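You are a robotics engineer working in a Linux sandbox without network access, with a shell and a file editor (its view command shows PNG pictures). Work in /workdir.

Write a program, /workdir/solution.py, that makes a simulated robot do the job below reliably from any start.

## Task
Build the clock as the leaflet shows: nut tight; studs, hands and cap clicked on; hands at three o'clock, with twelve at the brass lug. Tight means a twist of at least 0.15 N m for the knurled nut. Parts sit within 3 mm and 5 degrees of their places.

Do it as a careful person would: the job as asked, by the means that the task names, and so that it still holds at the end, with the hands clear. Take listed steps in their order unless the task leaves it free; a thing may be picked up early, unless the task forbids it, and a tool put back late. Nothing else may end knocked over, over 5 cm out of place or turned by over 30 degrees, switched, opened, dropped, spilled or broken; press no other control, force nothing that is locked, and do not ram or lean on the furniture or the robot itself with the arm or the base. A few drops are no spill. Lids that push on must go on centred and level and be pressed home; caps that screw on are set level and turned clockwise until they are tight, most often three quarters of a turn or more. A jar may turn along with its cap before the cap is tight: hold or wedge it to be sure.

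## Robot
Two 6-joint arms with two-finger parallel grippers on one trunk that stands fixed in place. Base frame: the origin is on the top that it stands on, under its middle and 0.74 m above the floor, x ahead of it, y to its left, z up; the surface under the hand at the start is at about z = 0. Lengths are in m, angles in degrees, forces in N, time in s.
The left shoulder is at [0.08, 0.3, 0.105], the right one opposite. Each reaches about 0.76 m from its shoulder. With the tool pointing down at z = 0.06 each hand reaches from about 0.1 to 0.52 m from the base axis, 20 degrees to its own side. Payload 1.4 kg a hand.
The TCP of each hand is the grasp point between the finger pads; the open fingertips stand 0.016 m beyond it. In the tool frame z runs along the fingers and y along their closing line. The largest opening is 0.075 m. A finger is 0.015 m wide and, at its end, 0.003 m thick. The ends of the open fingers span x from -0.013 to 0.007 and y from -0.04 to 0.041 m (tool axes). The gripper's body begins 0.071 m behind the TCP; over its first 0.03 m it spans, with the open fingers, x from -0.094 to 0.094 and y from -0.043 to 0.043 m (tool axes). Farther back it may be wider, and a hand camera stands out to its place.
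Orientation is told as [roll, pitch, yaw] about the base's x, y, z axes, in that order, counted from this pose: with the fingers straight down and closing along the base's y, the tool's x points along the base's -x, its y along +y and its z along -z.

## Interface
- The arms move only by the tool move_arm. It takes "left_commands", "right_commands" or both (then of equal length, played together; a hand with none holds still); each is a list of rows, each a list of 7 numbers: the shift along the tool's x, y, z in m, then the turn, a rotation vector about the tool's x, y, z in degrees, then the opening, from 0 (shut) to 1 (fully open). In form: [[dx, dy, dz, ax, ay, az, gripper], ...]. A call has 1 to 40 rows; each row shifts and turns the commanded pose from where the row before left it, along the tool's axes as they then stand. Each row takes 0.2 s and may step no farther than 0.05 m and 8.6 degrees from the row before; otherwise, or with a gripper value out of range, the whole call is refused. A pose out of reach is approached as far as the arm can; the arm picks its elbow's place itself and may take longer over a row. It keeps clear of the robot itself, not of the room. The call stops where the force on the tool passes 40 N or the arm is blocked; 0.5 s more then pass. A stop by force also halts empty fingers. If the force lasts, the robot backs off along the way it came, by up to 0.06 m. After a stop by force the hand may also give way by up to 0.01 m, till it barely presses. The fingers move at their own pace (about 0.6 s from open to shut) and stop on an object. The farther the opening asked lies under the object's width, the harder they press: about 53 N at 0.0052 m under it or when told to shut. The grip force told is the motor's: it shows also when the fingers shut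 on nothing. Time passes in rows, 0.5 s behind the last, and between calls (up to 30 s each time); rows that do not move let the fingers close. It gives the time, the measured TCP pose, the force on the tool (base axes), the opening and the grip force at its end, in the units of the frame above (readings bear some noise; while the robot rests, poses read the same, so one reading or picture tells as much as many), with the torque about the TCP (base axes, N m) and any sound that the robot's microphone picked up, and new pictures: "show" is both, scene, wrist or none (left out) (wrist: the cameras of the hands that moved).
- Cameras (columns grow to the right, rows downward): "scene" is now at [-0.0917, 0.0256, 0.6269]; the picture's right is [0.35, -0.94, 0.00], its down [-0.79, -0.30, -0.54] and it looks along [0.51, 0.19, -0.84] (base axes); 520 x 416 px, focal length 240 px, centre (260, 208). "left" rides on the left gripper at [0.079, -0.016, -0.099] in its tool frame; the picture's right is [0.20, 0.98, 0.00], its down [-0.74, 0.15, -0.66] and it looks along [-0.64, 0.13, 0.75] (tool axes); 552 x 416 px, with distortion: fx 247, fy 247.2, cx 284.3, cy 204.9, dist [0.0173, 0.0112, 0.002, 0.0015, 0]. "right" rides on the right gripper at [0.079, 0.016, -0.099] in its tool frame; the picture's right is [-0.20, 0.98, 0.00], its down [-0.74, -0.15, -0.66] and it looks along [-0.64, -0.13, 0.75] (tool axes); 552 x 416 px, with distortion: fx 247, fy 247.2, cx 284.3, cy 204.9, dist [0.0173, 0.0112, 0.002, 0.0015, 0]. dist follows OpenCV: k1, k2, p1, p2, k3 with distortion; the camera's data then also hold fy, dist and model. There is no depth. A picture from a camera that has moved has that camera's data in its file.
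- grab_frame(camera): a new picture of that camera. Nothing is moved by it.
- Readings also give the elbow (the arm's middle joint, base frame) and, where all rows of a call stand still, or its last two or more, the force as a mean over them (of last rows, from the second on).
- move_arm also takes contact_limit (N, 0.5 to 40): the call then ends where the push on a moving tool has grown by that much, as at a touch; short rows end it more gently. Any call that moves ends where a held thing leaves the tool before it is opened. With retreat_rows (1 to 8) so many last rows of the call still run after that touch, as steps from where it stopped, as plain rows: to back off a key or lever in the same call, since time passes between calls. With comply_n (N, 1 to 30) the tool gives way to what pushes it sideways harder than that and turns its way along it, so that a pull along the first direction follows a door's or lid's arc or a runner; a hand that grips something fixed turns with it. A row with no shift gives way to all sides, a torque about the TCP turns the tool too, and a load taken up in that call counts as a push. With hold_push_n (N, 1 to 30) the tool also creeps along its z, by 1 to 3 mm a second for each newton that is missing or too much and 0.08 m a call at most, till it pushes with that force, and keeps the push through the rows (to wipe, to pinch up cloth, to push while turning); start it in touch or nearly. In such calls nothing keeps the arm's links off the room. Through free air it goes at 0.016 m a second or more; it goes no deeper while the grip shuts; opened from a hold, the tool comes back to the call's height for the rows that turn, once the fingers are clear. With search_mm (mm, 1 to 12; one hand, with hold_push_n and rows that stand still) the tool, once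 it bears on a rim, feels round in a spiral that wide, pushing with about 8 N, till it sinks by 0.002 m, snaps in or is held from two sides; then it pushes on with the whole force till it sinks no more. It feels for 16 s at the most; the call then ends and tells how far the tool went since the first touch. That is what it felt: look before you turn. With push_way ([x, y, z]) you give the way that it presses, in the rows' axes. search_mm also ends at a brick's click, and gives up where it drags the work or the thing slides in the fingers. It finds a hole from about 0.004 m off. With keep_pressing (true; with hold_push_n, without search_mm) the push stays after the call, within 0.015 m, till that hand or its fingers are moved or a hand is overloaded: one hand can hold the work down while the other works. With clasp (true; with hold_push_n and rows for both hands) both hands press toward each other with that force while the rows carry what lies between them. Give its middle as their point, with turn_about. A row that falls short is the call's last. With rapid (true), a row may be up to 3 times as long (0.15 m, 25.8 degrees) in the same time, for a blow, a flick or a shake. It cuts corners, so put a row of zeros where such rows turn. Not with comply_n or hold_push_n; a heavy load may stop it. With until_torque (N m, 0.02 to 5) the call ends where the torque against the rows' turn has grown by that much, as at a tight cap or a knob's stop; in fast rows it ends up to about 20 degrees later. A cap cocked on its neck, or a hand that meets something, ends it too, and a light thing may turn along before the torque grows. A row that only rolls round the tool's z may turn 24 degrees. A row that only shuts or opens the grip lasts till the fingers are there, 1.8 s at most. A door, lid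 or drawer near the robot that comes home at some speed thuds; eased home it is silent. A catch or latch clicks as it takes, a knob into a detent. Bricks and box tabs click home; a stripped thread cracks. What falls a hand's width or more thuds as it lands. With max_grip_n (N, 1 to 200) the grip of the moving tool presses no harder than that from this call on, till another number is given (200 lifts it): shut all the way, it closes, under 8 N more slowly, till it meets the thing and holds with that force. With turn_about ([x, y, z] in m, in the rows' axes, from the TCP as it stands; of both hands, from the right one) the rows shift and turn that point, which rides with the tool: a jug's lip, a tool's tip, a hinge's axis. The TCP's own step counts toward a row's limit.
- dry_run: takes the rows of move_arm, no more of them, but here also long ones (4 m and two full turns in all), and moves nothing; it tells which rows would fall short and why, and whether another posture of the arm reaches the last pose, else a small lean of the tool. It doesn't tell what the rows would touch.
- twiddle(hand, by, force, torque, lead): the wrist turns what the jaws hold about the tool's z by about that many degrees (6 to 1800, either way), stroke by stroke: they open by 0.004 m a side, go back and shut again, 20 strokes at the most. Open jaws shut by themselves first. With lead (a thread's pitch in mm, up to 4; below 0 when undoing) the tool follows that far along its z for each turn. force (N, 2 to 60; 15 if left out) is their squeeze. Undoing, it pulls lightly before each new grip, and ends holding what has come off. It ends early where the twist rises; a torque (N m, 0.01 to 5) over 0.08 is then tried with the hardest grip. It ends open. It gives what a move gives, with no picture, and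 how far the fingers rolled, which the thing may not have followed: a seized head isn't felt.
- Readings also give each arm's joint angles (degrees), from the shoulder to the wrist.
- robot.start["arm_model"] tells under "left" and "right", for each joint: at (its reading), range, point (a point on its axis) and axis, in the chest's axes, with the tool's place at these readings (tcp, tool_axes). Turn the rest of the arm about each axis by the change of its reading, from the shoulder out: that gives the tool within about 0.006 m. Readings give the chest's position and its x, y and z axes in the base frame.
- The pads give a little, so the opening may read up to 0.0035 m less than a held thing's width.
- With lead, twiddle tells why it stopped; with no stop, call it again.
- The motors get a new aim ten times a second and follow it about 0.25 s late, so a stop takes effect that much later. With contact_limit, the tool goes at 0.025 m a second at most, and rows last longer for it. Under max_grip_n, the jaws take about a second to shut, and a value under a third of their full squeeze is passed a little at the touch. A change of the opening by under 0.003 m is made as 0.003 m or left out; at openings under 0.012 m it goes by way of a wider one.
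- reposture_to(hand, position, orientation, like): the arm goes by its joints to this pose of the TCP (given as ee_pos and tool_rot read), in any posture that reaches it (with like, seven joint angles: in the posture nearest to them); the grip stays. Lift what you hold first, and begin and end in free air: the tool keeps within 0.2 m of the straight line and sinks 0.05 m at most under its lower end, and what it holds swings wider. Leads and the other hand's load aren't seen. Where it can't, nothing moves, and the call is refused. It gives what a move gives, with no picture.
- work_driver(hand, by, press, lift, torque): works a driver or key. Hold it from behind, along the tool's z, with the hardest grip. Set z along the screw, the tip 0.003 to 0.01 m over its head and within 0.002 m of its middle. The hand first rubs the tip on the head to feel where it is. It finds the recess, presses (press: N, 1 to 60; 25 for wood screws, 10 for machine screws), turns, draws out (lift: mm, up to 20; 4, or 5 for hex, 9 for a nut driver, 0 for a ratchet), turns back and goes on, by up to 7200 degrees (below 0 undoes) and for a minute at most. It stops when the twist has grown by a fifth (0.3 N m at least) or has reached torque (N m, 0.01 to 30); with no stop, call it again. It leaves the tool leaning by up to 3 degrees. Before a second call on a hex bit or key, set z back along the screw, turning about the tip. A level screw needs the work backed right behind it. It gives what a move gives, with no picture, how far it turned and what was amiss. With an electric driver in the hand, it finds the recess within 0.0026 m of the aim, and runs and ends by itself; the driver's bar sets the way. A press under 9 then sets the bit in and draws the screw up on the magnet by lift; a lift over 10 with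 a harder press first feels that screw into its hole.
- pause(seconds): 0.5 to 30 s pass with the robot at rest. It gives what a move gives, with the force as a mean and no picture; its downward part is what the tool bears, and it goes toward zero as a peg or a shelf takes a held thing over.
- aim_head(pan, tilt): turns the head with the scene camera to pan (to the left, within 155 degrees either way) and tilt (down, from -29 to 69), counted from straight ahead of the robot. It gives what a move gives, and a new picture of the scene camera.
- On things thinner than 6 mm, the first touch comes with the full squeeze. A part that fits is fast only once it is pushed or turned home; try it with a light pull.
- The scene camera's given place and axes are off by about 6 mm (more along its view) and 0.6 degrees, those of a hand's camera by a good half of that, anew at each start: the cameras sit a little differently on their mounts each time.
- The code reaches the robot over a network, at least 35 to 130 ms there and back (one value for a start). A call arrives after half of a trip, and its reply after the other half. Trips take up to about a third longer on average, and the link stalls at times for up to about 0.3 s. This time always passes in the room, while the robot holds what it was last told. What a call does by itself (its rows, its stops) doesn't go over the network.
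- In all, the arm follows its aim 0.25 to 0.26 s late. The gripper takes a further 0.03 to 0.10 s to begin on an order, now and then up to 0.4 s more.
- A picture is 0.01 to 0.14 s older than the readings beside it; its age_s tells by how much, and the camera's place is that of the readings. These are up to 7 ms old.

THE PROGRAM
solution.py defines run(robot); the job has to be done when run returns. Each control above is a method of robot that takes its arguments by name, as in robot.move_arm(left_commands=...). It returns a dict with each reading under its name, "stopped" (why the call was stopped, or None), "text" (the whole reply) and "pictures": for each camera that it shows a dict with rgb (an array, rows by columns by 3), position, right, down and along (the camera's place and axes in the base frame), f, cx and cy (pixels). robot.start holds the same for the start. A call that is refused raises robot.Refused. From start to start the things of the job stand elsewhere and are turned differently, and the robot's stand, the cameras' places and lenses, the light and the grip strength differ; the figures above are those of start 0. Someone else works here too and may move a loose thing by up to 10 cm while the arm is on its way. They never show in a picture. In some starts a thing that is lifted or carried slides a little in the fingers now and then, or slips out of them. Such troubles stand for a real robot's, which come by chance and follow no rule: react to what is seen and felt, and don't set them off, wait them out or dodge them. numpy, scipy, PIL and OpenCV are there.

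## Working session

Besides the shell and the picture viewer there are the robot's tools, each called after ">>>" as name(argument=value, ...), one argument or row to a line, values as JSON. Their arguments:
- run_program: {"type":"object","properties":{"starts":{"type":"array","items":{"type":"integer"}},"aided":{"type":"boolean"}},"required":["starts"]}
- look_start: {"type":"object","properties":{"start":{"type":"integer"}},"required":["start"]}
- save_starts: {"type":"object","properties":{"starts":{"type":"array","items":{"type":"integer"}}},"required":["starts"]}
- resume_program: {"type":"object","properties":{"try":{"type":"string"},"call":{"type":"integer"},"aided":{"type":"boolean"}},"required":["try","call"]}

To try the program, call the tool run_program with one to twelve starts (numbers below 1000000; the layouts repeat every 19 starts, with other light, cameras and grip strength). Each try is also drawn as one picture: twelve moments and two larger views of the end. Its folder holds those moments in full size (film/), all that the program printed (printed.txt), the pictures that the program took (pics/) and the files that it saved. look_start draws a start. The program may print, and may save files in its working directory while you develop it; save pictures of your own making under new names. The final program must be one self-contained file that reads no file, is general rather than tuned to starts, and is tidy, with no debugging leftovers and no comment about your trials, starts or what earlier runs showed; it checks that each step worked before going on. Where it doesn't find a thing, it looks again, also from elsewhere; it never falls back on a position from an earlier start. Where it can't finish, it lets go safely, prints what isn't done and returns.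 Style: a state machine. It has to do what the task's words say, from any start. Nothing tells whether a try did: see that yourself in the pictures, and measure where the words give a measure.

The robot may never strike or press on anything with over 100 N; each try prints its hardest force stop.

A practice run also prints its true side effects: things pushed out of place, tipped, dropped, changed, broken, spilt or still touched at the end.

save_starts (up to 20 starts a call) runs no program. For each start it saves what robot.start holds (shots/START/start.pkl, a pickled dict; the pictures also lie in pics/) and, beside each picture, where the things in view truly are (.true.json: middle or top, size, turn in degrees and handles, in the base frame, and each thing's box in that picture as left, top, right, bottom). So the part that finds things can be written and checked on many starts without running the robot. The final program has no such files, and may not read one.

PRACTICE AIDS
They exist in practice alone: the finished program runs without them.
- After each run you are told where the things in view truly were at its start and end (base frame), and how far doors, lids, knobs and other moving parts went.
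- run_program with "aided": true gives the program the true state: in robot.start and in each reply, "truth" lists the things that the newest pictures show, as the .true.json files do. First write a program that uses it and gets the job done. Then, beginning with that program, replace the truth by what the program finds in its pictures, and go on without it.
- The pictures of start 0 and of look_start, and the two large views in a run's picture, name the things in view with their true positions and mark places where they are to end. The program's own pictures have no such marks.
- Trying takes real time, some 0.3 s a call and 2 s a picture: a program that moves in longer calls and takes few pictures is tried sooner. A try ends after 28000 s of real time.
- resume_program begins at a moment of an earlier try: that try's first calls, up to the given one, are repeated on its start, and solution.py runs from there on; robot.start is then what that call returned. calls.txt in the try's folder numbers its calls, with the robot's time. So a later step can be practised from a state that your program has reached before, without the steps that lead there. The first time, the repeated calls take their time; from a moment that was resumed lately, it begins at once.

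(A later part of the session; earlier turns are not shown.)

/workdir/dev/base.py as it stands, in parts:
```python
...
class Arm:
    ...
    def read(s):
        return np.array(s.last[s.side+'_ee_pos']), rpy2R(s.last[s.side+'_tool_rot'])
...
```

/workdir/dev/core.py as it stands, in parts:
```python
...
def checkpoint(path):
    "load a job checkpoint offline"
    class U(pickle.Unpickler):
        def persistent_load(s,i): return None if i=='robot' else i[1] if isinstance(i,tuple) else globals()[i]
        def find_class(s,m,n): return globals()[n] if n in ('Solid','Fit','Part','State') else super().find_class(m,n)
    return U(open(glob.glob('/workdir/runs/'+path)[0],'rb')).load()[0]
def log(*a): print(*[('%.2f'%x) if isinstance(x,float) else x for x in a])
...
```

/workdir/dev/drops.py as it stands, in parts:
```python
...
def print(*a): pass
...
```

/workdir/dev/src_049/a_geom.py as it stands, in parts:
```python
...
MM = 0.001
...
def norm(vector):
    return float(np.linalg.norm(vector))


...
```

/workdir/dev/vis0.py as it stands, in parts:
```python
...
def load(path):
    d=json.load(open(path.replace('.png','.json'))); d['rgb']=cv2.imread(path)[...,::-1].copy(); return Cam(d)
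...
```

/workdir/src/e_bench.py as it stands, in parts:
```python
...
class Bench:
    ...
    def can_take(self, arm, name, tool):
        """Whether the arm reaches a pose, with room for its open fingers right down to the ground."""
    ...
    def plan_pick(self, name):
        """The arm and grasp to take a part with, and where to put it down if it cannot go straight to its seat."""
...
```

```bash
cd /workdir && grep -h "TRUTH nut" runs/050_start77/log.txt runs/050_start80/log.txt | awk 'NR==2||NR==11' | cut -c1-120; awk '/^\[(41[6-9]|42[0-5])\]/' runs/050_start82/log.txt | grep "see \|TRUTH\|SETBACK\|ground" | cut -c1-200; grep -E "\] (see cap|lie cap|righting|  ground|SETBACK)" runs/050_start82/log.txt | sed -n '22,34p' | cut -c1-140; cd dev; cat > t48.py <<'E'
from core import *
import core,re,collections,sys
from multiprocessing import Pool
cases=[]
for d in sorted(glob.glob('/workdir/runs/04[89]_*')+glob.glob('/workdir/runs/050_*')):
    seen=set(); L=open(d+'/log.txt').read()
    for m in re.finditer(r'\[(\d+)\] SETBACK (stud at \d+|cap|nut) .*(no hand gets|lies out of reach)',L):
        if m.group(2) not in seen and os.path.exists('%s/ck_%s_PICK.pkl'%(d,m.group(1))): seen.add(m.group(2)); cases.append((os.path.basename(d),m.group(1)))
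def one(c):
    job=checkpoint('%s/ck_%s_PICK.pkl'%c); rig,name=job.rig,job.name; out=[]; rig.places={k:v for k,v in rig.places.items() if k[0]!='x'}
    G=type(rig).can_take.__globals__; G['log']=lambda *a:None
    for room in (16,10,7):
        G['GRIP_ROOM']=room*MM
        try: rig.plan_pick(name); out.append(1)
        except Setback: out.append(0)
    return c[0][:3]+c[0][-3:],name[:4],(rig.places[name][:2,3]/MM).round().tolist(),out
with Pool(8) as P: R=P.map(one,cases)
print(len(R),np.sum([r[3] for r in R],0)); print([r[:3] for r in R if not r[3][2]])
E
python t48.py 2>&1 | tail -3 | cut -c1-700
```

```text
[525] TRUTH nut [([0.387, -0.066, 0.061], 49.0, 16, [0.053, 0.068])]
[542] TRUTH nut [([0.27, -0.046, 0.077], -85.0, 25, [0.068, 0.087])]
[416] TRUTH stud at 3 [([0.339, 0.148, 0.016], -49.0, 0, [0.01, 0.021]), ([0.175, -0.073, 0.014], -58.0, 0, [0.008, 0.019]), ([0.166, -0.132, 0.022], -82.0, 0, [0.016, 0.027]), ([0.171, -0.176, 0.022]
[422] see stud at 3 0.80 30 [-11.04  11.75   0.01  -0.     0.     0.15] T<[175. -73.  14.] -58.0 0 [ 8. 19.]>
[425] see stud at 3 0.11 35 [ 1.84  1.87  0.   -0.    0.    0.  ] T<[175. -73.  14.] -58.0 0 [ 8. 19.]>
[425] SETBACK stud at 3 the stud at 3 is not where it lay
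[139] lie cap 88 {0: 29, 88: 32, 139: 19, 180: 17} T<[191. 122.   6.] 29.0 88 [-2. 14.]>
[139] righting right 0.00 0.00 0.00 120.00 [190. 120.   0.] 45.00
[142] see cap 0.71 30 [  0.23  -1.57   6.6   -0.41 -88.     0.42] T<[191. 122.   6.] 29.0 88 [-2. 14.]>
[150]   ground off 0.83
[151] see cap 0.42 20 [  0.35  10.84  10.29  -0.61 -88.     0.63] T<[191. 122.   6.] 29.0 88 [-2. 14.]>
[157] see cap 0.22 37 [  0.05   0.99   1.56   0.09 -88.    -0.09] T<[191. 122.   6.] 29.0 88 [-2. 14.]>
[157] SETBACK cap the cap is not where it lay
[166] see cap 1.00 27 [ 0.   -0.27  0.    0.   -0.    0.02] T<[191. 122.   6.] 29.0 88 [-2. 14.]>
[173] lie cap 88 {0: 31, 88: 32, 139: 19, 180: 18} T<[191. 122.   6.] 29.0 88 [-2. 14.]>
[173] righting right 0.00 0.00 0.00 120.00 [190. 120.   0.] 45.00
[176] see cap 0.67 30 [  0.22  -0.71   6.32   0.52 -88.    -0.54] T<[191. 122.   6.] 29.0 88 [-2. 14.]>
[182]   ground off 1.24
[183] see cap 0.33 22 [  0.4    9.09  11.93  -0.48 -88.     0.5 ] T<[191. 122.   6.] 29.0 88 [-2. 14.]>
22 [6 6 6]
[('048t73', 'cap', [254.0, 139.0]), ('048t75', 'stud', [92.0, 33.0]), ('048t75', 'stud', [90.0, -125.0]), ('048t77', 'nut', [326.0, -7.0]), ('048t78', 'stud', [184.0, -50.0]), ('048t78', 'cap', [257.0, 141.0]), ('049t71', 'cap', [307.0, 44.0]), ('049t71', 'stud', [284.0, 92.0]), ('050t72', 'stud', [190.0, -38.0]), ('050t72', 'nut', [316.0, -29.0]), ('050t76', 'cap', [167.0, -20.0]), ('050t76', 'stud', [217.0, -25.0]), ('050t76', 'stud', [107.0, -139.0]), ('050t77', 'cap', [258.0, 139.0]), ('050t80', 'cap', [329.0, 74.0]), ('050t80', 'stud', [246.0, -11.0])]
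```

```bash
cd /workdir && for r in 027 028 032 034 037 038 041 043; do grep -h SETBACK runs/${r}_*/log.txt; done | grep -E "where it lay|been moved|to be found|where it stood" | sed -e 's/^\[[0-9]*\] SETBACK //' -e 's/stud at [0-9]*/stud/g' | sort | uniq -c; python - <<'E'
import pickle,glob,numpy as np,collections
n=0
for r in ('027','028','032','034','037','038','041','043'):
    for d in sorted(glob.glob('/workdir/runs/%s_*'%r)):
        try: rec=pickle.load(open(d+'/rec.pkl','rb'))
        except Exception as e: continue
        n+=1; last={}
        for i,(nm,kw,rep) in enumerate([(0,0,rec['start'])]+rec['calls']):
            for t in rep.get('truth') or []:
                if t['name'] in('peg board','drying puck','clock case','clock leaflet','clock movement','poured clock face'):
                    c=np.array(t['centre']); p=last.get(t['name'])
                    if p is not None and np.linalg.norm(c[:2]-p[1][:2])>0.02 and abs(c[2]-p[1][2])<0.002 and (t['name'] not in('clock movement','poured clock face') or i<45): print(d[-11:],t['name'],p[0],i,p[1],c)
                    last[t['name']]=(i,c)
print(n,'tries read')
E
```

```text
      6 cap the cap is not where it lay
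     13 face the face is not to be found
      8 face the face is not where it lay
      1 hour hand the hour hand has been moved
      1 movement the movement has been moved
     19 movement the movement is not to be found
     12 movement the movement is not where it lay
      1 stud the stud is not to be found
      3 stud the stud is not where it lay
     10 washer the washer is not to be found
      5 washer the washer is not where it lay
/027_start1 clock movement 24 25 [ 0.462 -0.032  0.027] [ 0.469 -0.115  0.027]
027_start10 clock movement 38 39 [0.148 0.034 0.042] [ 0.247 -0.037  0.041]
027_start16 clock movement 35 36 [ 0.416 -0.028  0.039] [0.19  0.121 0.039]
/027_start3 clock movement 39 40 [0.493 0.044 0.043] [ 0.24  -0.06   0.041]
028_start10 clock movement 37 38 [0.147 0.033 0.04 ] [ 0.247 -0.037  0.041]
028_start17 clock movement 38 39 [ 0.405 -0.119  0.041] [0.188 0.124 0.04 ]
028_start18 clock movement 39 40 [ 0.394 -0.044  0.043] [0.345 0.008 0.043]
032_start22 clock movement 24 25 [0.494 0.043 0.027] [0.513 0.079 0.027]
032_start25 clock movement 37 38 [ 0.467 -0.095  0.042] [0.22  0.059 0.043]
034_start28 clock movement 26 27 [ 0.305 -0.196  0.027] [ 0.214 -0.187  0.027]
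037_start41 clock movement 36 37 [0.49  0.045 0.04 ] [ 0.242 -0.059  0.04 ]
037_start44 clock movement 42 43 [ 0.466 -0.094  0.041] [0.188 0.12  0.041]
037_start47 clock movement 26 27 [ 0.305 -0.196  0.027] [ 0.351 -0.269  0.027]
037_start48 clock movement 43 44 [0.148 0.034 0.042] [ 0.246 -0.039  0.043]
038_start44 clock movement 39 40 [ 0.467 -0.094  0.041] [0.187 0.12  0.04 ]
038_start54 clock movement 38 39 [ 0.418 -0.026  0.041] [0.19  0.124 0.043]
038_start55 clock movement 43 44 [ 0.404 -0.121  0.041] [0.189 0.124 0.041]
038_start56 clock movement 38 39 [ 0.393 -0.043  0.041] [0.346 0.008 0.04 ]
038_start57 clock movement 28 29 [ 0.394 -0.02   0.027] [ 0.357 -0.111  0.027]
041_start60 clock movement 41 42 [0.492 0.045 0.04 ] [ 0.241 -0.06   0.041]
043_start75 clock movement 39 40 [ 0.393 -0.044  0.041] [0.341 0.003 0.04 ]
043_start79 clock movement 25 26 [0.494 0.043 0.027] [0.495 0.013 0.027]
043_start80 clock movement 42 43 [ 0.384 -0.111  0.041] [0.143 0.121 0.04 ]
043_start82 clock movement 40 41 [ 0.467 -0.094  0.042] [0.218 0.056 0.042]
94 tries read
```

```bash
cd /workdir && ls && wc -l src/*.py && cat src/g_job.py
```

```text
dev
pics
runs
shots
solution.py
src
start0
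   108 src/a_geom.py
   216 src/b_vision.py
   163 src/c_models.py
    65 src/c_survey.py
   386 src/d_arm.py
   270 src/e_bench.py
   230 src/f_rig.py
   634 src/g_job.py
  2072 total


# ---------------------------------------------------------------- the job

PANS = (10, -15, 35)


class State(Enum):
    SURVEY = auto()
    CALIBRATE = auto()
    CHOOSE = auto()
    FIND = auto()
    SEARCH = auto()
    EXAMINE = auto()
    PICK = auto()
    HAND_OVER = auto()
    SET_ON = auto()
    LET_GO = auto()
    TIGHTEN = auto()
    POINT_HAND = auto()
    SNAP = auto()
    PRESS = auto()
    LIFT_FACE = auto()
    LAY_FACE = auto()
    CHECK_FACE = auto()
    NUDGE_FACE = auto()
    INSPECT = auto()
    RECOVER = auto()
    GIVE_UP = auto()
    FINISH = auto()
    END = auto()


def spiral(pitch, count):
    """Evenly spread places round a middle, the nearest first."""
    index = np.arange(count)
    return pitch * 0.55 * np.sqrt(index)[:, None] * np.c_[np.cos(2.4 * index), np.sin(2.4 * index)]


class Job:
    """The state machine. Each state is a method that returns the next state, or raises a Setback."""

    def __init__(self, robot):
        self.robot, self.rig = robot, Rig(robot)
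        self.likely = {}
        self.name = None
        self.arm = self.rig.left
        self.held = None
        self.width = 0.0
        self.whereabouts = None
        self.target = None
        self.setbacks = []

    @property
    def part(self):
        return PARTS[self.name]

    @property
    def righting(self):
        return self.target is not None and tilt(self.target) > 10 * DEG

    def run(self, state=State.SURVEY):
        while state is not State.END:
            log_state(self, state)
            try:
                state = getattr(self, state.name.lower())()
            except (Setback, self.robot.Refused) as setback:
                log('SETBACK', self.name, setback)
                print('Setback: %s.' % setback)
                self.setbacks.append(str(setback))
                state = {State.GIVE_UP: State.FINISH, State.FINISH: State.END}.get(state, State.RECOVER)
        missing = [name for name in PARTS if name not in self.rig.fitted]
        if missing:
            print('Not fitted: %s.' % ', '.join(missing))
            print('What went wrong: %s.' % '; '.join(dict.fromkeys(self.setbacks)))
        else:
            print('The clock is built.')

    # -- getting to know the bench

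    def survey(self):
        for pan in PANS:
            self.likely = self.rig.scan(pan)
            if all(self.likely[name] for name in ('case', 'board', 'face', 'movement')):
                self.rig.places.update({name: poses[0] for name, poses in self.likely.items() if poses})
                self.rig.places['stand'] = self.rig.places['face'] @ at(0, 0, -STAND_TOP)
                return State.CALIBRATE
        raise Setback('the case, the board, the face and the movement are not all in sight')

    def calibrate(self):
        rig = self.rig
        views = [(0, 0.1, 0), (70, 0.08, 0.02), (-70, 0.08, 0.02), (0, 0.065, 0.02)]
        for arm, name in ((rig.left, 'case'), (rig.right, 'board')):
            pictures = rig.walk_round(arm, name, views)
            rig.identify(arm, name, pictures)
            if rig.study(arm, name, pictures) < 2:
                raise Setback('the views of the %s do not agree' % name)
        for arm, name in ((rig.right, 'case'), (rig.left, 'board')):
            rig.study(arm, name, rig.walk_round(arm, name, [(0, 0.1, 0.02)]))
            if arm.side not in rig.fingers_seen:
                raise Setback('the %s camera does not show the fingers' % arm.side)
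        rig.places.update({name: rig.places['board'] @ part.stock for name, part in PARTS.items()
                           if part.stock is not None})
        return State.CHOOSE

    def choose(self):
        self.name = next((name for name in PARTS if name not in self.rig.fitted), None)
        self.setbacks, self.rig.left.clicked = [], False
        if self.name is None:
            return State.FINISH
        return State.FIND if self.part.stock is None else State.PICK

    def find(self):
        rig = self.rig
        for guess in self.likely[self.name][:3]:
            for picture in rig.views(guess[:3, 3], 0.09):
                if self.name == 'face':
                    fit = fit_face(picture, frame(guess[:3, 3]), LYING * 2, 45, 45)
                else:
                    fit = fit_movement(picture, guess)
                log('find', self.name, fit.quality, pp(fit.pose), near(self.name, fit.pose))
                if fit.quality < 0.6:
                    continue
                if self.name == 'face':
                    rig.places['face'] = levelled(fit.pose)
                    return State.LIFT_FACE
                self.arm, self.target, rig.places['movement'] = rig.left, rig.case @ self.part.seat, fit.pose
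                off = difference(self.target, fit.pose)
                return State.INSPECT if norm(off[:3]) < 4 * MM and norm(off[3:]) < 4 * DEG else State.PICK
        raise Setback('the %s is not to be found' % self.name)

    def search(self):
        """Look for a small part that has gone astray: on its seat, on its peg, then all round."""
        rig, name = self.rig, self.name
        seat, stock = rig.case @ self.part.seat, rig.places['board'] @ self.part.stock
        rig.places.pop(name, None)
        if norm((self.whereabouts - seat[:3, 3])[:2]) < 0.05:
            if any(rig.see_seated(picture, name) is not None for picture in rig.views(seat[:3, 3], 0.1)):
                self.arm, self.target, self.width = rig.left, seat, self.part.width * MM
                return {'washer': State.INSPECT, 'nut': State.TIGHTEN}.get(name, State.PRESS)
        place = None
        if norm((self.whereabouts - stock[:3, 3])[:2]) < 0.03:
            for picture in rig.views(stock[:3, 3], 0.075):
                place = rig.see_part(picture, name, stock, 14, 0.55)
        place = rig.search(name, self.whereabouts) if place is None else frame(stock[:3, 3], place[:3, :3])
        if place is None:
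            raise Setback('the %s is not to be found' % name)
        rig.places[name] = place
        return State.EXAMINE

    def examine(self):
        """After a mishap, see whether a part on the table or the board still stands upright."""
        place = self.rig.places[self.name]
        if self.setbacks and self.name in LIES and place[2, 3] < self.rig.ground(place[:3, 3]) + 2 * MM:
            self.rig.places[self.name] = self.rig.see_lie(self.name)
        return State.PICK

    # -- taking parts to the case

    def pick(self):
        rig, name, place = self.rig, self.name, self.rig.places[self.name]
        self.whereabouts, ground = place[:3, 3], rig.ground(place[:3, 3])
        arm, grasp, self.target = rig.plan_pick(name)
        by_spindle = name == 'movement' and self.target is not None
        self.arm, self.width = arm, (9.5 if by_spindle else self.part.width) * MM
        if abs(grasp[2, 1]) > 0.7:
            self.width = 2 * norm(middle_of(name)) + MM

        def see(picture, guess, reach):
            found = rig.see_part(picture, name, guess, reach)
            if found is None:
                raise Setback('the %s is not where it lay' % name)
            return found

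        rig.park(rig.other(arm))
        arm.set_grip(self.width + GRIP_ROOM + 0.003 * (name == 'movement'), wait=False)
        rig.travel(arm, shift(z=0.05 if name == 'movement' else 0.035) @ place @ grasp)
        picture = arm.look()
        board = rig.see_board(picture) if ground == BOARD_TOP * MM else None
        flat = levelled(place if board is None else board @ inverse(rig.places['board']) @ levelled(place))
        expected = flat @ inverse(levelled(place)) @ place
        place = see(picture, expected, 35 if board is None else 14)
        if norm((place - expected)[:2, 3]) > 0.02 or abs(difference(expected, place)[5]) > 10 * DEG:
            raise Setback('the %s has been moved' % name)
        if not arm.settle(shift(z=0.014) @ place @ grasp, 3 * MM):
            raise Setback('the fingers do not get over the %s' % name)
        ground += (place - rig.places[name])[2, 3]
        if not by_spindle and arm.touch(shift(z=ground + 0.004 - arm.lowest(place @ grasp)) @ place @ grasp, 0.024):
            log('  ground off', (arm.lowest(arm.tool) - ground) / MM)
            place = see(arm.look(), shift(z=arm.lowest(arm.tool) - ground + 0.5 * MM) @ place, 16)
            ground = arm.lowest(arm.tool)
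        arm.lower(shift(z=max(0, ground - arm.lowest(place @ grasp))) @ place @ grasp, (4,))
        self.held = inverse(arm.tool) @ see(arm.look(), place, 6)
        self.held[1, 3] = 0
        for squeeze in (GENTLE_SQUEEZE, FULL_SQUEEZE):
            arm.set_grip(0, squeeze=squeeze)
            log_arm(arm, 'grip')
            if not arm.holds(self.width):
                raise Setback('the fingers did not close on the %s' % name)
        gripped = rig.see_part(arm.look(), name, arm.tool @ self.held, 6, 0.8 if name == 'cap' else 0.6)
        if gripped is not None:
            self.held = inverse(arm.tool) @ gripped
        log('held', pp(self.held))
        del rig.places[name]
        arm.glide(shift(z=0.02) @ arm.tool, pace=0.008, rest=0)
        return State.SET_ON if self.target is None else State.HAND_OVER

    def check_grip(self):
        if not self.arm.holds(self.width):
            raise Setback('the %s has slipped out of the fingers' % self.name)

    def hang(self):
        """How far the held part reaches below the fingertips."""
        return max(0.0, tip_of(self.arm.tool)[2] - (self.arm.tool @ self.held)[2, 3])

    def release(self, width, rise=0.035):
        self.arm.glide(self.arm.tool, rest=0)
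        self.arm.set_grip(width)
        self.held = None
        self.arm.rise(rise)

    def put_down(self, place):
        arm, tool = self.arm, place @ inverse(self.held)
        tool = shift(z=max(0, -arm.lowest(tool))) @ tool
        self.rig.travel(arm, shift(z=0.014) @ tool, self.hang())
        arm.correct(shift(z=0.014) @ tool)
        self.check_grip()
        arm.touch(shift(z=0.002) @ tool, 0.022)
        log_arm(arm, 'put')
        self.release(arm.opening + 0.018, 0.045)

    def hand_over(self):
        self.put_down(self.target)
        self.whereabouts = self.target[:3, 3]
        if self.righting:
            raise Setback('the %s had toppled and has been turned over' % self.name)
        self.rig.places[self.name] = resting(self.name, self.target)
        return State.EXAMINE

    def sight(self):
        """Look at the held part and the clock together: the picture, the clock's fit, and whether the part slid."""
        self.check_grip()
        picture = self.arm.look()
        case = self.rig.see_clock(picture, placed(self.part.model, self.arm.tool @ self.held))
        return picture, case, self.check_hold(picture, placed(clock(self.rig.fitted), case.pose))

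    def check_hold(self, picture, scenery):
        """See whether the part has slid in the fingers, and if so, where to."""
        tool, model = self.arm.tool, placed(self.part.model, self.held)
        steady = fit_before(picture, model, tool, STEADY, 0, scenery)
        spread, turns = SLID, [(0, 0)]
        if self.name in POINTED:
            spread, turns = SLID_AND_TURNED, [(0, 0), (-7, 0), (7, 0)]
            if steady.quality < 0.7:
                turns += [(0, side * yaw) for yaw in (5, 10, 15, 20, 25) for side in (-1, 1)]
        fits = [fit_before(picture, model, tool @ turn(0, *np.radians(each)), spread, 12, scenery) for each in turns]
        fit = max(fits, key=lambda each: each.quality + 0.05 * (each is fits[0]))
        log('in hand', steady.quality, fit.quality, fit.count, difference(tool, fit.pose) / POSE_UNITS, near(self.name, fit.pose @ self.held))
        slid = fit.quality - steady.quality > np.clip(0.65 - steady.quality, 0.15, 0.4)
        if slid:
            log('  SLID')
            self.held = inverse(tool) @ fit.pose @ self.held
        return slid

    def pin_down(self, picture, ledge):
        """The part rests on a ledge: so it is where its line of sight meets that height."""
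        pose = self.arm.tool @ self.held
        ray = pose[:3, 3] - picture.pose[:3, 3]
        self.held = inverse(self.arm.tool) @ frame(ray * (ledge - self.height()) * MM / ray[2]) @ pose
        log('  held', pp(self.held))

    def above_seat(self, height, offset=(0, 0)):
        """The tool pose that holds the part this many mm above its seat."""
        return shift(*offset, height * MM) @ self.target @ inverse(self.held)

    def height(self):
        return ((self.arm.tool @ self.held)[2, 3] - self.target[2, 3]) / MM

    def aim_at(self, seat, share=1.0):
        """Move the target toward a seat as a picture has shown it."""
        turned = wrap(heading(seat) - heading(self.target)) if self.name in POINTED else 0.0
        self.target = frame(share * (seat - self.target)[:3, 3]) @ self.target @ turn(z=share * turned)

    def set_on(self):
        rig, arm, part = self.rig, self.arm, self.part
        self.target = rig.case @ part.seat
        if self.name not in POINTED:
            facing = heading(inverse(self.held) @ frame(axes=TOOL_DOWN))
            self.target = frame(self.target[:3, 3]) @ turn(z=arm.bearing(self.target[:3, 3]) - facing)
        rig.travel(arm, self.above_seat(part.ledges[0] + 17), self.hang())
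        self.whereabouts = self.target[:3, 3]
        picture, case, _ = self.sight()
        seat = rig.seat_by_picture(picture, self.name, case.pose, placed(part.model, arm.tool @ self.held))
        rig.follow_case(picture, case)
        self.aim_at(arm.camera_at(picture.joints, arm.errors) @ inverse(picture.pose) @ case.pose @ seat)
        if part.probe:
            self.probe(seat)
        self.thread_on(seat)
        return {'movement': State.LET_GO, 'washer': State.LET_GO, 'nut': State.TIGHTEN,
                'hour hand': State.POINT_HAND, 'minute hand': State.POINT_HAND}.get(self.name, State.SNAP)

    def probe(self, seat):
        """Rest the part beside its way in. Its height is then known, so that a picture tells just where it is."""
        arm, ledge = self.arm, self.part.ledges[0]
        for side in (1, -1):
            aside = side * self.part.probe * MM * arm.tool[:2, 1]
            arm.lower(self.above_seat(ledge + 6, aside), (3,), 1.2 * MM)
            if arm.touch(self.above_seat(ledge, aside), 0.014) and -1.5 < self.height() - ledge < 5.5:
                log('  probed', self.height() - ledge)
                picture, case, _ = self.sight()
                self.aim_at(case.pose @ seat)
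                return self.pin_down(picture, ledge)
            log('  PROBE MISSED', self.height() - ledge)
            arm.glide(self.above_seat(ledge + 9, aside), pace=0.005)
        raise Setback('the %s does not come to rest where it should' % self.name)

    def thread_on(self, seat):
        """Lower the part past its ledges. Where it catches, aim better, and at where the way in is likeliest now."""
        ledges, aim, gain = list(self.part.ledges), np.zeros(2), 0.7
        spots = spiral(0.3 * MM, 400)
        odds = (1 + (np.linalg.norm(spots, axis=1) / (0.9 * MM)) ** 2) ** -2
        for _ in range(14 if self.part.probe else 30):
            spot = spots[odds.argmax()]
            while self.passes(ledges[0], aim + spot):
                del ledges[0]
                if not ledges:
                    return
            miss = (self.arm.tool @ self.held - self.target)[:2, 3] - spot
            picture, case, slid = self.sight()
            if slid and self.part.probe:
                self.pin_down(picture, ledges[0])
            seen = case.pose @ seat
            caught = (self.arm.tool @ self.held - seen)[:2, 3]
            log('  caught', caught / MM, 'spot', spot / MM, 'miss', miss / MM, 'aim', aim / MM)
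            for place, share in ((caught, 0.75), (spot, 0.2)):
                odds *= 1 - share * np.exp(-0.5 * (np.linalg.norm(spots - place, axis=1) / (0.45 * MM)) ** 2)
            seen[2, 3] = self.target[2, 3]
            self.aim_at(seen, 0.5)
            aim, gain = np.clip(aim - gain * miss, -9 * MM, 9 * MM), 0.45
        raise Setback('the %s does not go on' % self.name)

    def passes(self, ledge, offset):
        """Come down gently on a ledge from above; tells whether the part has gone past it."""
        self.arm.glide(self.above_seat(ledge + 7, offset), pace=0.01, rest=0)
        for depth in (5, 8, 11):
            self.arm.glide(self.above_seat(ledge - depth, offset), pace=0.003, rest=0)
            log('  peck', ledge, 'h', self.height() - ledge, 'at', (self.arm.tool @ self.held - self.target)[:2, 3] / MM, self.arm.reply['left_force'])
            if self.height() < ledge - min(3.0, 0.4 * ledge):
                return True
            if self.height() > ledge - 0.8 and self.arm.borne > 2:
                break
        return False

    # -- making parts fast

    def let_go(self):
        self.arm.glide(self.above_seat(-3 - min(0, self.part.hold)), pace=0.003)
        log('  seated', self.height())
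        self.release((self.part.width + 12) * MM)
        return State.INSPECT

    def tighten(self):
        """Run the nut down stroke by stroke, with the fingertips just clear of the washer, and twist it tight."""
        arm, axis = self.arm, self.target[:3, 3] + 3 * MM * UP

        def tool(angle):
            return upright(axis, arm.bearing(axis) + angle * DEG)

        def roll():
            return wrap(heading(arm.tool @ frame(axes=TOOL_DOWN)) - arm.bearing(axis)) / DEG

        def wind_back():
            arm.glide(arm.tool, rest=0)
            arm.set_grip(0.036)
            arm.glide(*map(tool, np.linspace(roll(), 100, 14)[1:]), rest=0)
            arm.settle(tool(100), MM)

        if self.held is None:
            arm.set_grip(0.036)
            self.rig.travel(arm, shift(z=0.035) @ tool(0))
            arm.lower(tool(0), within=MM)
        else:
            arm.glide(self.above_seat(3), pace=0.003)
            log('  nut at', self.height())
        self.held = None
        wind_back()
        if not arm.touch(shift(z=-0.002) @ tool(100), 0.016):
            raise Setback('the fingers do not feel the face beside the nut')
        axis[2] = tip_of(arm.tool)[2] + 5 * MM
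        log('  axis', axis / MM)
        arm.glide(shift(z=0.002) @ tool(100), pace=0.005, rest=0)
        arm.settle(tool(100), MM)
        friction = [0.0]
        for _ in range(20):
            arm.set_grip(0, squeeze=GENTLE_SQUEEZE)
            log_arm(arm, 'nut grip')
            if not arm.holds(self.width):
                axis[2] += MM * np.sign(arm.opening - self.width)
            elif arm.glide(*map(tool, np.linspace(100, -95, 26)[1:]), push=2.5, until_torque=0.2,
                           max_grip_n=FULL_SQUEEZE):
                friction.append(arm.twist)
                log_arm(arm, 'stroke')
            else:
                for angle in np.arange(roll() - 2, max(roll() - 45, -112), -3):
                    arm.glide(tool(angle))
                    log_arm(arm, 'twist')
                    if arm.twist - np.median(friction) > 0.27:
                        self.release(0.04)
                        return State.INSPECT
            wind_back()
        raise Setback('the nut does not get tight')

    def push_home(self, tool, forces):
        """Press harder and harder until a click is heard."""
        for force in forces:
            self.arm.glide(tool, push=force, pace=0.005)
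            log('  push', force, (tip_of(self.arm.tool) - tip_of(tool)) / MM, self.arm.reply['left_force'], self.arm.clicked)
            if self.arm.clicked:
                return True
        return False

    def point_hand(self):
        """Turn a hand that sits loose on its spindle until it points right: once it has clicked on, it is fast."""
        arm = self.arm
        for _ in range(6):
            self.aim_at(self.sight()[1].pose @ self.part.seat)
            off = difference(self.target, arm.tool @ self.held)
            log('  pointing', off / POSE_UNITS)
            if abs(off[5]) < 1.2 * DEG:
                return State.SNAP
            tool = self.above_seat(self.height(), (arm.tool @ self.held - self.target)[:2, 3])
            arm.correct(tool)
            arm.glide(tool, pace=0.003)
        raise Setback('the %s does not point where it should' % self.name)

    def snap(self):
        offset = (self.arm.tool @ self.held - self.target)[:2, 3]
        tool, self.held = self.above_seat(0, offset), None
        clicked = self.push_home(tool, (8, 13, 18, 22))
        self.release((self.part.width + 14) * MM, 0.02)
        return State.INSPECT if clicked else State.PRESS

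    def press(self):
        arm = self.arm
        top = self.target[:3, 3] + 2 * middle_of(self.name)
        tool = upright(top + MM * UP, heading(arm.tool @ frame(axes=TOOL_DOWN)))
        arm.set_grip(0.0095 if self.name in HANDS else 0)
        arm.lower(shift(z=0.005) @ tool, (6,))
        clicked = self.push_home(tool, (10, 20, 26, 31, 35))
        arm.glide(shift(z=0.015) @ tool)
        if not clicked:
            raise Setback('the %s does not click on' % self.name)
        return State.INSPECT

    # -- the face

    def lift_face(self):
        rig = self.rig
        arm, side, yaw, dip, laid = rig.plan_face(len(self.setbacks))
        self.arm, self.width, face = arm, 8 * MM, rig.places['face']
        rig.park(rig.other(arm))
        arm.set_grip(0.032, wait=False)
        rig.travel(arm, shift(z=0.07) @ rim_pinch(face, yaw, dip, side) @ shift(z=-0.035), 0.03)
        offsets = np.array(list(product(range(-16, 17, 8), range(-16, 17, 8), (-6, 0, 6)))) * MM
        fit = recognise(arm.look(), FACE, [frame(offset) @ face for offset in offsets], UNSURE, 6)
        log('face by holder', fit.quality, fit.count, difference(face, fit.pose) / POSE_UNITS)
        if fit.quality < 0.42:
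            raise Setback('the face is not where it lay')
        pinch = rim_pinch(fit.pose, yaw, dip, side)
        arm.glide(pinch @ shift(z=-0.035), rest=0)
        arm.correct(pinch @ shift(z=-0.035))
        arm.glide(pinch, pace=0.008)
        log('at rim', difference(pinch, arm.tool) / POSE_UNITS)
        if norm(difference(pinch, arm.tool)[:3]) > 0.008:
            arm.glide(pinch @ shift(z=-0.035), pace=0.008)
            raise Setback('the fingers do not get to the rim of the face')
        raised = rim_raised(fit.pose, yaw, dip, side)
        arm.glide(shift(z=0.008) @ pinch, rest=0)
        arm.set_grip(0.018, wait=False)
        arm.glide(raised, pace=0.004)
        arm.set_grip(0)
        arm.glide(shift(z=0.06) @ raised, pace=0.008)
        log_arm(arm, 'lifted')
        if not arm.holds(self.width):
            raise Setback('the fingers did not close on the face')
        self.held = inverse(sideways((0, 0, 0), yaw, 0, side)) @ frame(0.069 * level(yaw) - 0.004 * UP, face[:3, :3])
        self.target = laid
        arm.load = (1.4, self.held[:3, 3])
        del rig.places['face']
        return State.LAY_FACE

    def lay_face(self):
        rig, arm, laid = self.rig, self.arm, self.target
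        watcher, middle = rig.other(arm), rig.case[:3, 3]
        side = np.sign(arm.tool[2, 1])
        square = heading(sideways((0, 0, 0), laid, 0, side) @ self.held)

        def tool(height):
            return (frame(middle + height * UP) @ turn(*(LAYING_DIP * level(laid + np.pi / 2))) @ turn(z=square)
                    @ inverse(self.held))

        rig.travel(arm, tool(0.09), 0.04)
        watcher.set_grip(FULL_OPENING, wait=False)
        rig.travel(watcher, rig.watching(watcher, middle), 0.075)
        spread, reach = UNSURE, 30
        for height in (0.072, 0.066, 0.06, 0.056, LAYING_HEIGHT):
            fit = fit_face(watcher.look(), arm.tool @ self.held, spread, reach)
            log('face held', difference(arm.tool @ self.held, fit.pose) / POSE_UNITS, pp(inverse(rig.case) @ fit.pose))
            if fit.quality < 0.5:
                raise Setback('the face is not to be seen in the fingers')
            self.held, spread, reach = inverse(arm.tool) @ fit.pose, [2, 2, 1, 1, 1, 2] * POSE_UNITS, 6
            twist = wrap(heading(rig.case) - heading(fit.pose), np.pi / 2)
            square = heading(fit.pose) + twist * (abs(twist) < 7 * DEG)
            if height > LAYING_HEIGHT:
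                arm.lower(tool(height), (10, 4) if height > 0.07 else (0,))
        arm.glide(tool(LAYING_HEIGHT), pace=0.003)
        log('laid', pp(inverse(rig.case) @ arm.tool @ self.held))
        self.release_face()
        rig.park(arm)
        return State.CHECK_FACE

    def release_face(self):
        arm = self.arm
        arm.load, self.held = (0.0, np.zeros(3)), None
        arm.set_grip(0.03)
        arm.glide(arm.tool @ shift(z=-0.035), pace=0.005)
        arm.rise(0.06)

    def check_face(self):
        rig = self.rig
        rig.places.pop('face', None)
        for picture in rig.views(rig.case[:3, 3], 0.1, (0, 60)):
            fit = max((fit_face(picture, rig.case @ at(0, 0, height), UNSURE, 20, 45) for height in (RIM, PIN_TOP)),
                      key=lambda each: each.quality)
            log('face lies', pp(inverse(rig.case) @ fit.pose))
            if fit.quality > 0.5:
                rig.places['face'] = fit.pose
                if fit.pose[2, 3] < (RIM + 4) * MM:
                    del rig.places['face']
                    rig.fitted.append('face')
                    return State.CHOOSE
        raise Setback('the face has not gone down over the pins')

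    def nudge_face(self):
        """Push a face that hangs on the spindle or the pins by its rim, to the middle and round, so that it drops."""
        rig, face = self.rig, self.rig.places['face']
        yaw = np.arctan2(*(face - rig.case)[1::-1, 3])
        turned = wrap(heading(rig.case) - heading(face), np.pi / 2)
        middle = np.r_[rig.case[:2, 3], carry(face, 0.085 * level(yaw - heading(face)))[2] + 2 * MM]
        outside = middle + 0.1 * level(yaw)
        way = [outside + 0.03 * UP, outside, middle + 0.088 * level(yaw), middle + 0.085 * level(yaw + 1.5 * turned)]
        self.arm, (above, beside, *pushes) = rig.plan_push(way, yaw)
        log('nudge', self.arm.side, yaw / DEG, turned / DEG, (face - rig.case)[:2, 3] / MM)
        rig.park(rig.other(self.arm))
        self.arm.set_grip(0, wait=False)
        rig.travel(self.arm, above)
        self.arm.lower(beside, within=MM)
        self.arm.glide(*pushes, pace=0.002)
        log_arm(self.arm, 'pushed')
        self.arm.glide(beside, above, pace=0.008)
        return State.CHECK_FACE

    # -- checking

    def inspect(self):
        rig, arm = self.rig, self.arm
        arm.set_grip(0.05, wait=False)
        arm.rise(0.09 - tip_of(arm.tool)[2])
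        for picture in chain([arm.look()], rig.views(self.target[:3, 3], 0.1, (60, -60))):
            off = rig.see_seated(picture, self.name)
            if off is not None and norm(off[:2]) < 2.5 * MM and abs(off[5]) * (self.name in POINTED) < 4 * DEG:
                rig.places.pop(self.name, None)
                rig.fitted.append(self.name)
                return State.CHOOSE
        raise Setback('the %s does not sit at its place' % self.name)

    # -- when things go wrong

    def back_off(self):
        """Open the fingers and take them out of the way."""
        if tilt(self.arm.tool) < 130 * DEG:
            self.release_face()
        else:
            self.release(max(self.arm.opening, self.width) + 0.012, 0.045)

    def recover(self):
        rig, arm, name = self.rig, self.arm, self.name
        log_arm(arm, 'recover')
        if len(self.setbacks) > 8:
            return State.GIVE_UP
        if name is None:
            return State.SURVEY
        if self.held is not None and arm.holds(self.width):
            rig.places.pop(name, None)
            arm.rise(0.045)
            if name == 'face':
                return State.LAY_FACE
            if not self.righting:
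                self.target = rig.handover_place(arm, name, inverse(self.held))
            return State.SET_ON if self.target is None else State.HAND_OVER
        if self.held is not None:
            self.whereabouts = tip_of(arm.tool)
        log_loss(self)
        self.back_off()
        if self.part.stock is not None:
            return State.SEARCH
        if name == 'face' and name in rig.places and norm((rig.places[name] - rig.case)[:2, 3]) < 0.01:
            return State.NUDGE_FACE
        self.likely = rig.scan(PANS[(len(self.setbacks) - 1) % len(PANS)])
        return State.FIND

    def give_up(self):
        """Put down what is held, and leave the clock as it is."""
        rig, arm = self.rig, self.arm
        if self.held is None or not arm.holds(self.width):
            self.back_off()
        elif self.name == 'face':
            tool = frame(rig.places['stand'][:3, 3] + STAND_TOP * MM * UP - (arm.tool @ self.held)[:3, 3]) @ arm.tool
            rig.travel(arm, shift(z=0.03) @ tool, 0.04)
            arm.touch(shift(z=0.02) @ tool, 0.03)
            self.release_face()
        else:
            arm.rise(0.045)
            self.put_down(frame(next(rig.free_spots(self.name)), (arm.tool @ self.held)[:3, :3]))
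        return State.FINISH

    def finish(self):
        for arm in (self.rig.left, self.rig.right):
            self.rig.park(arm)
        return State.END


def run(robot):
    Job(robot).run()
```

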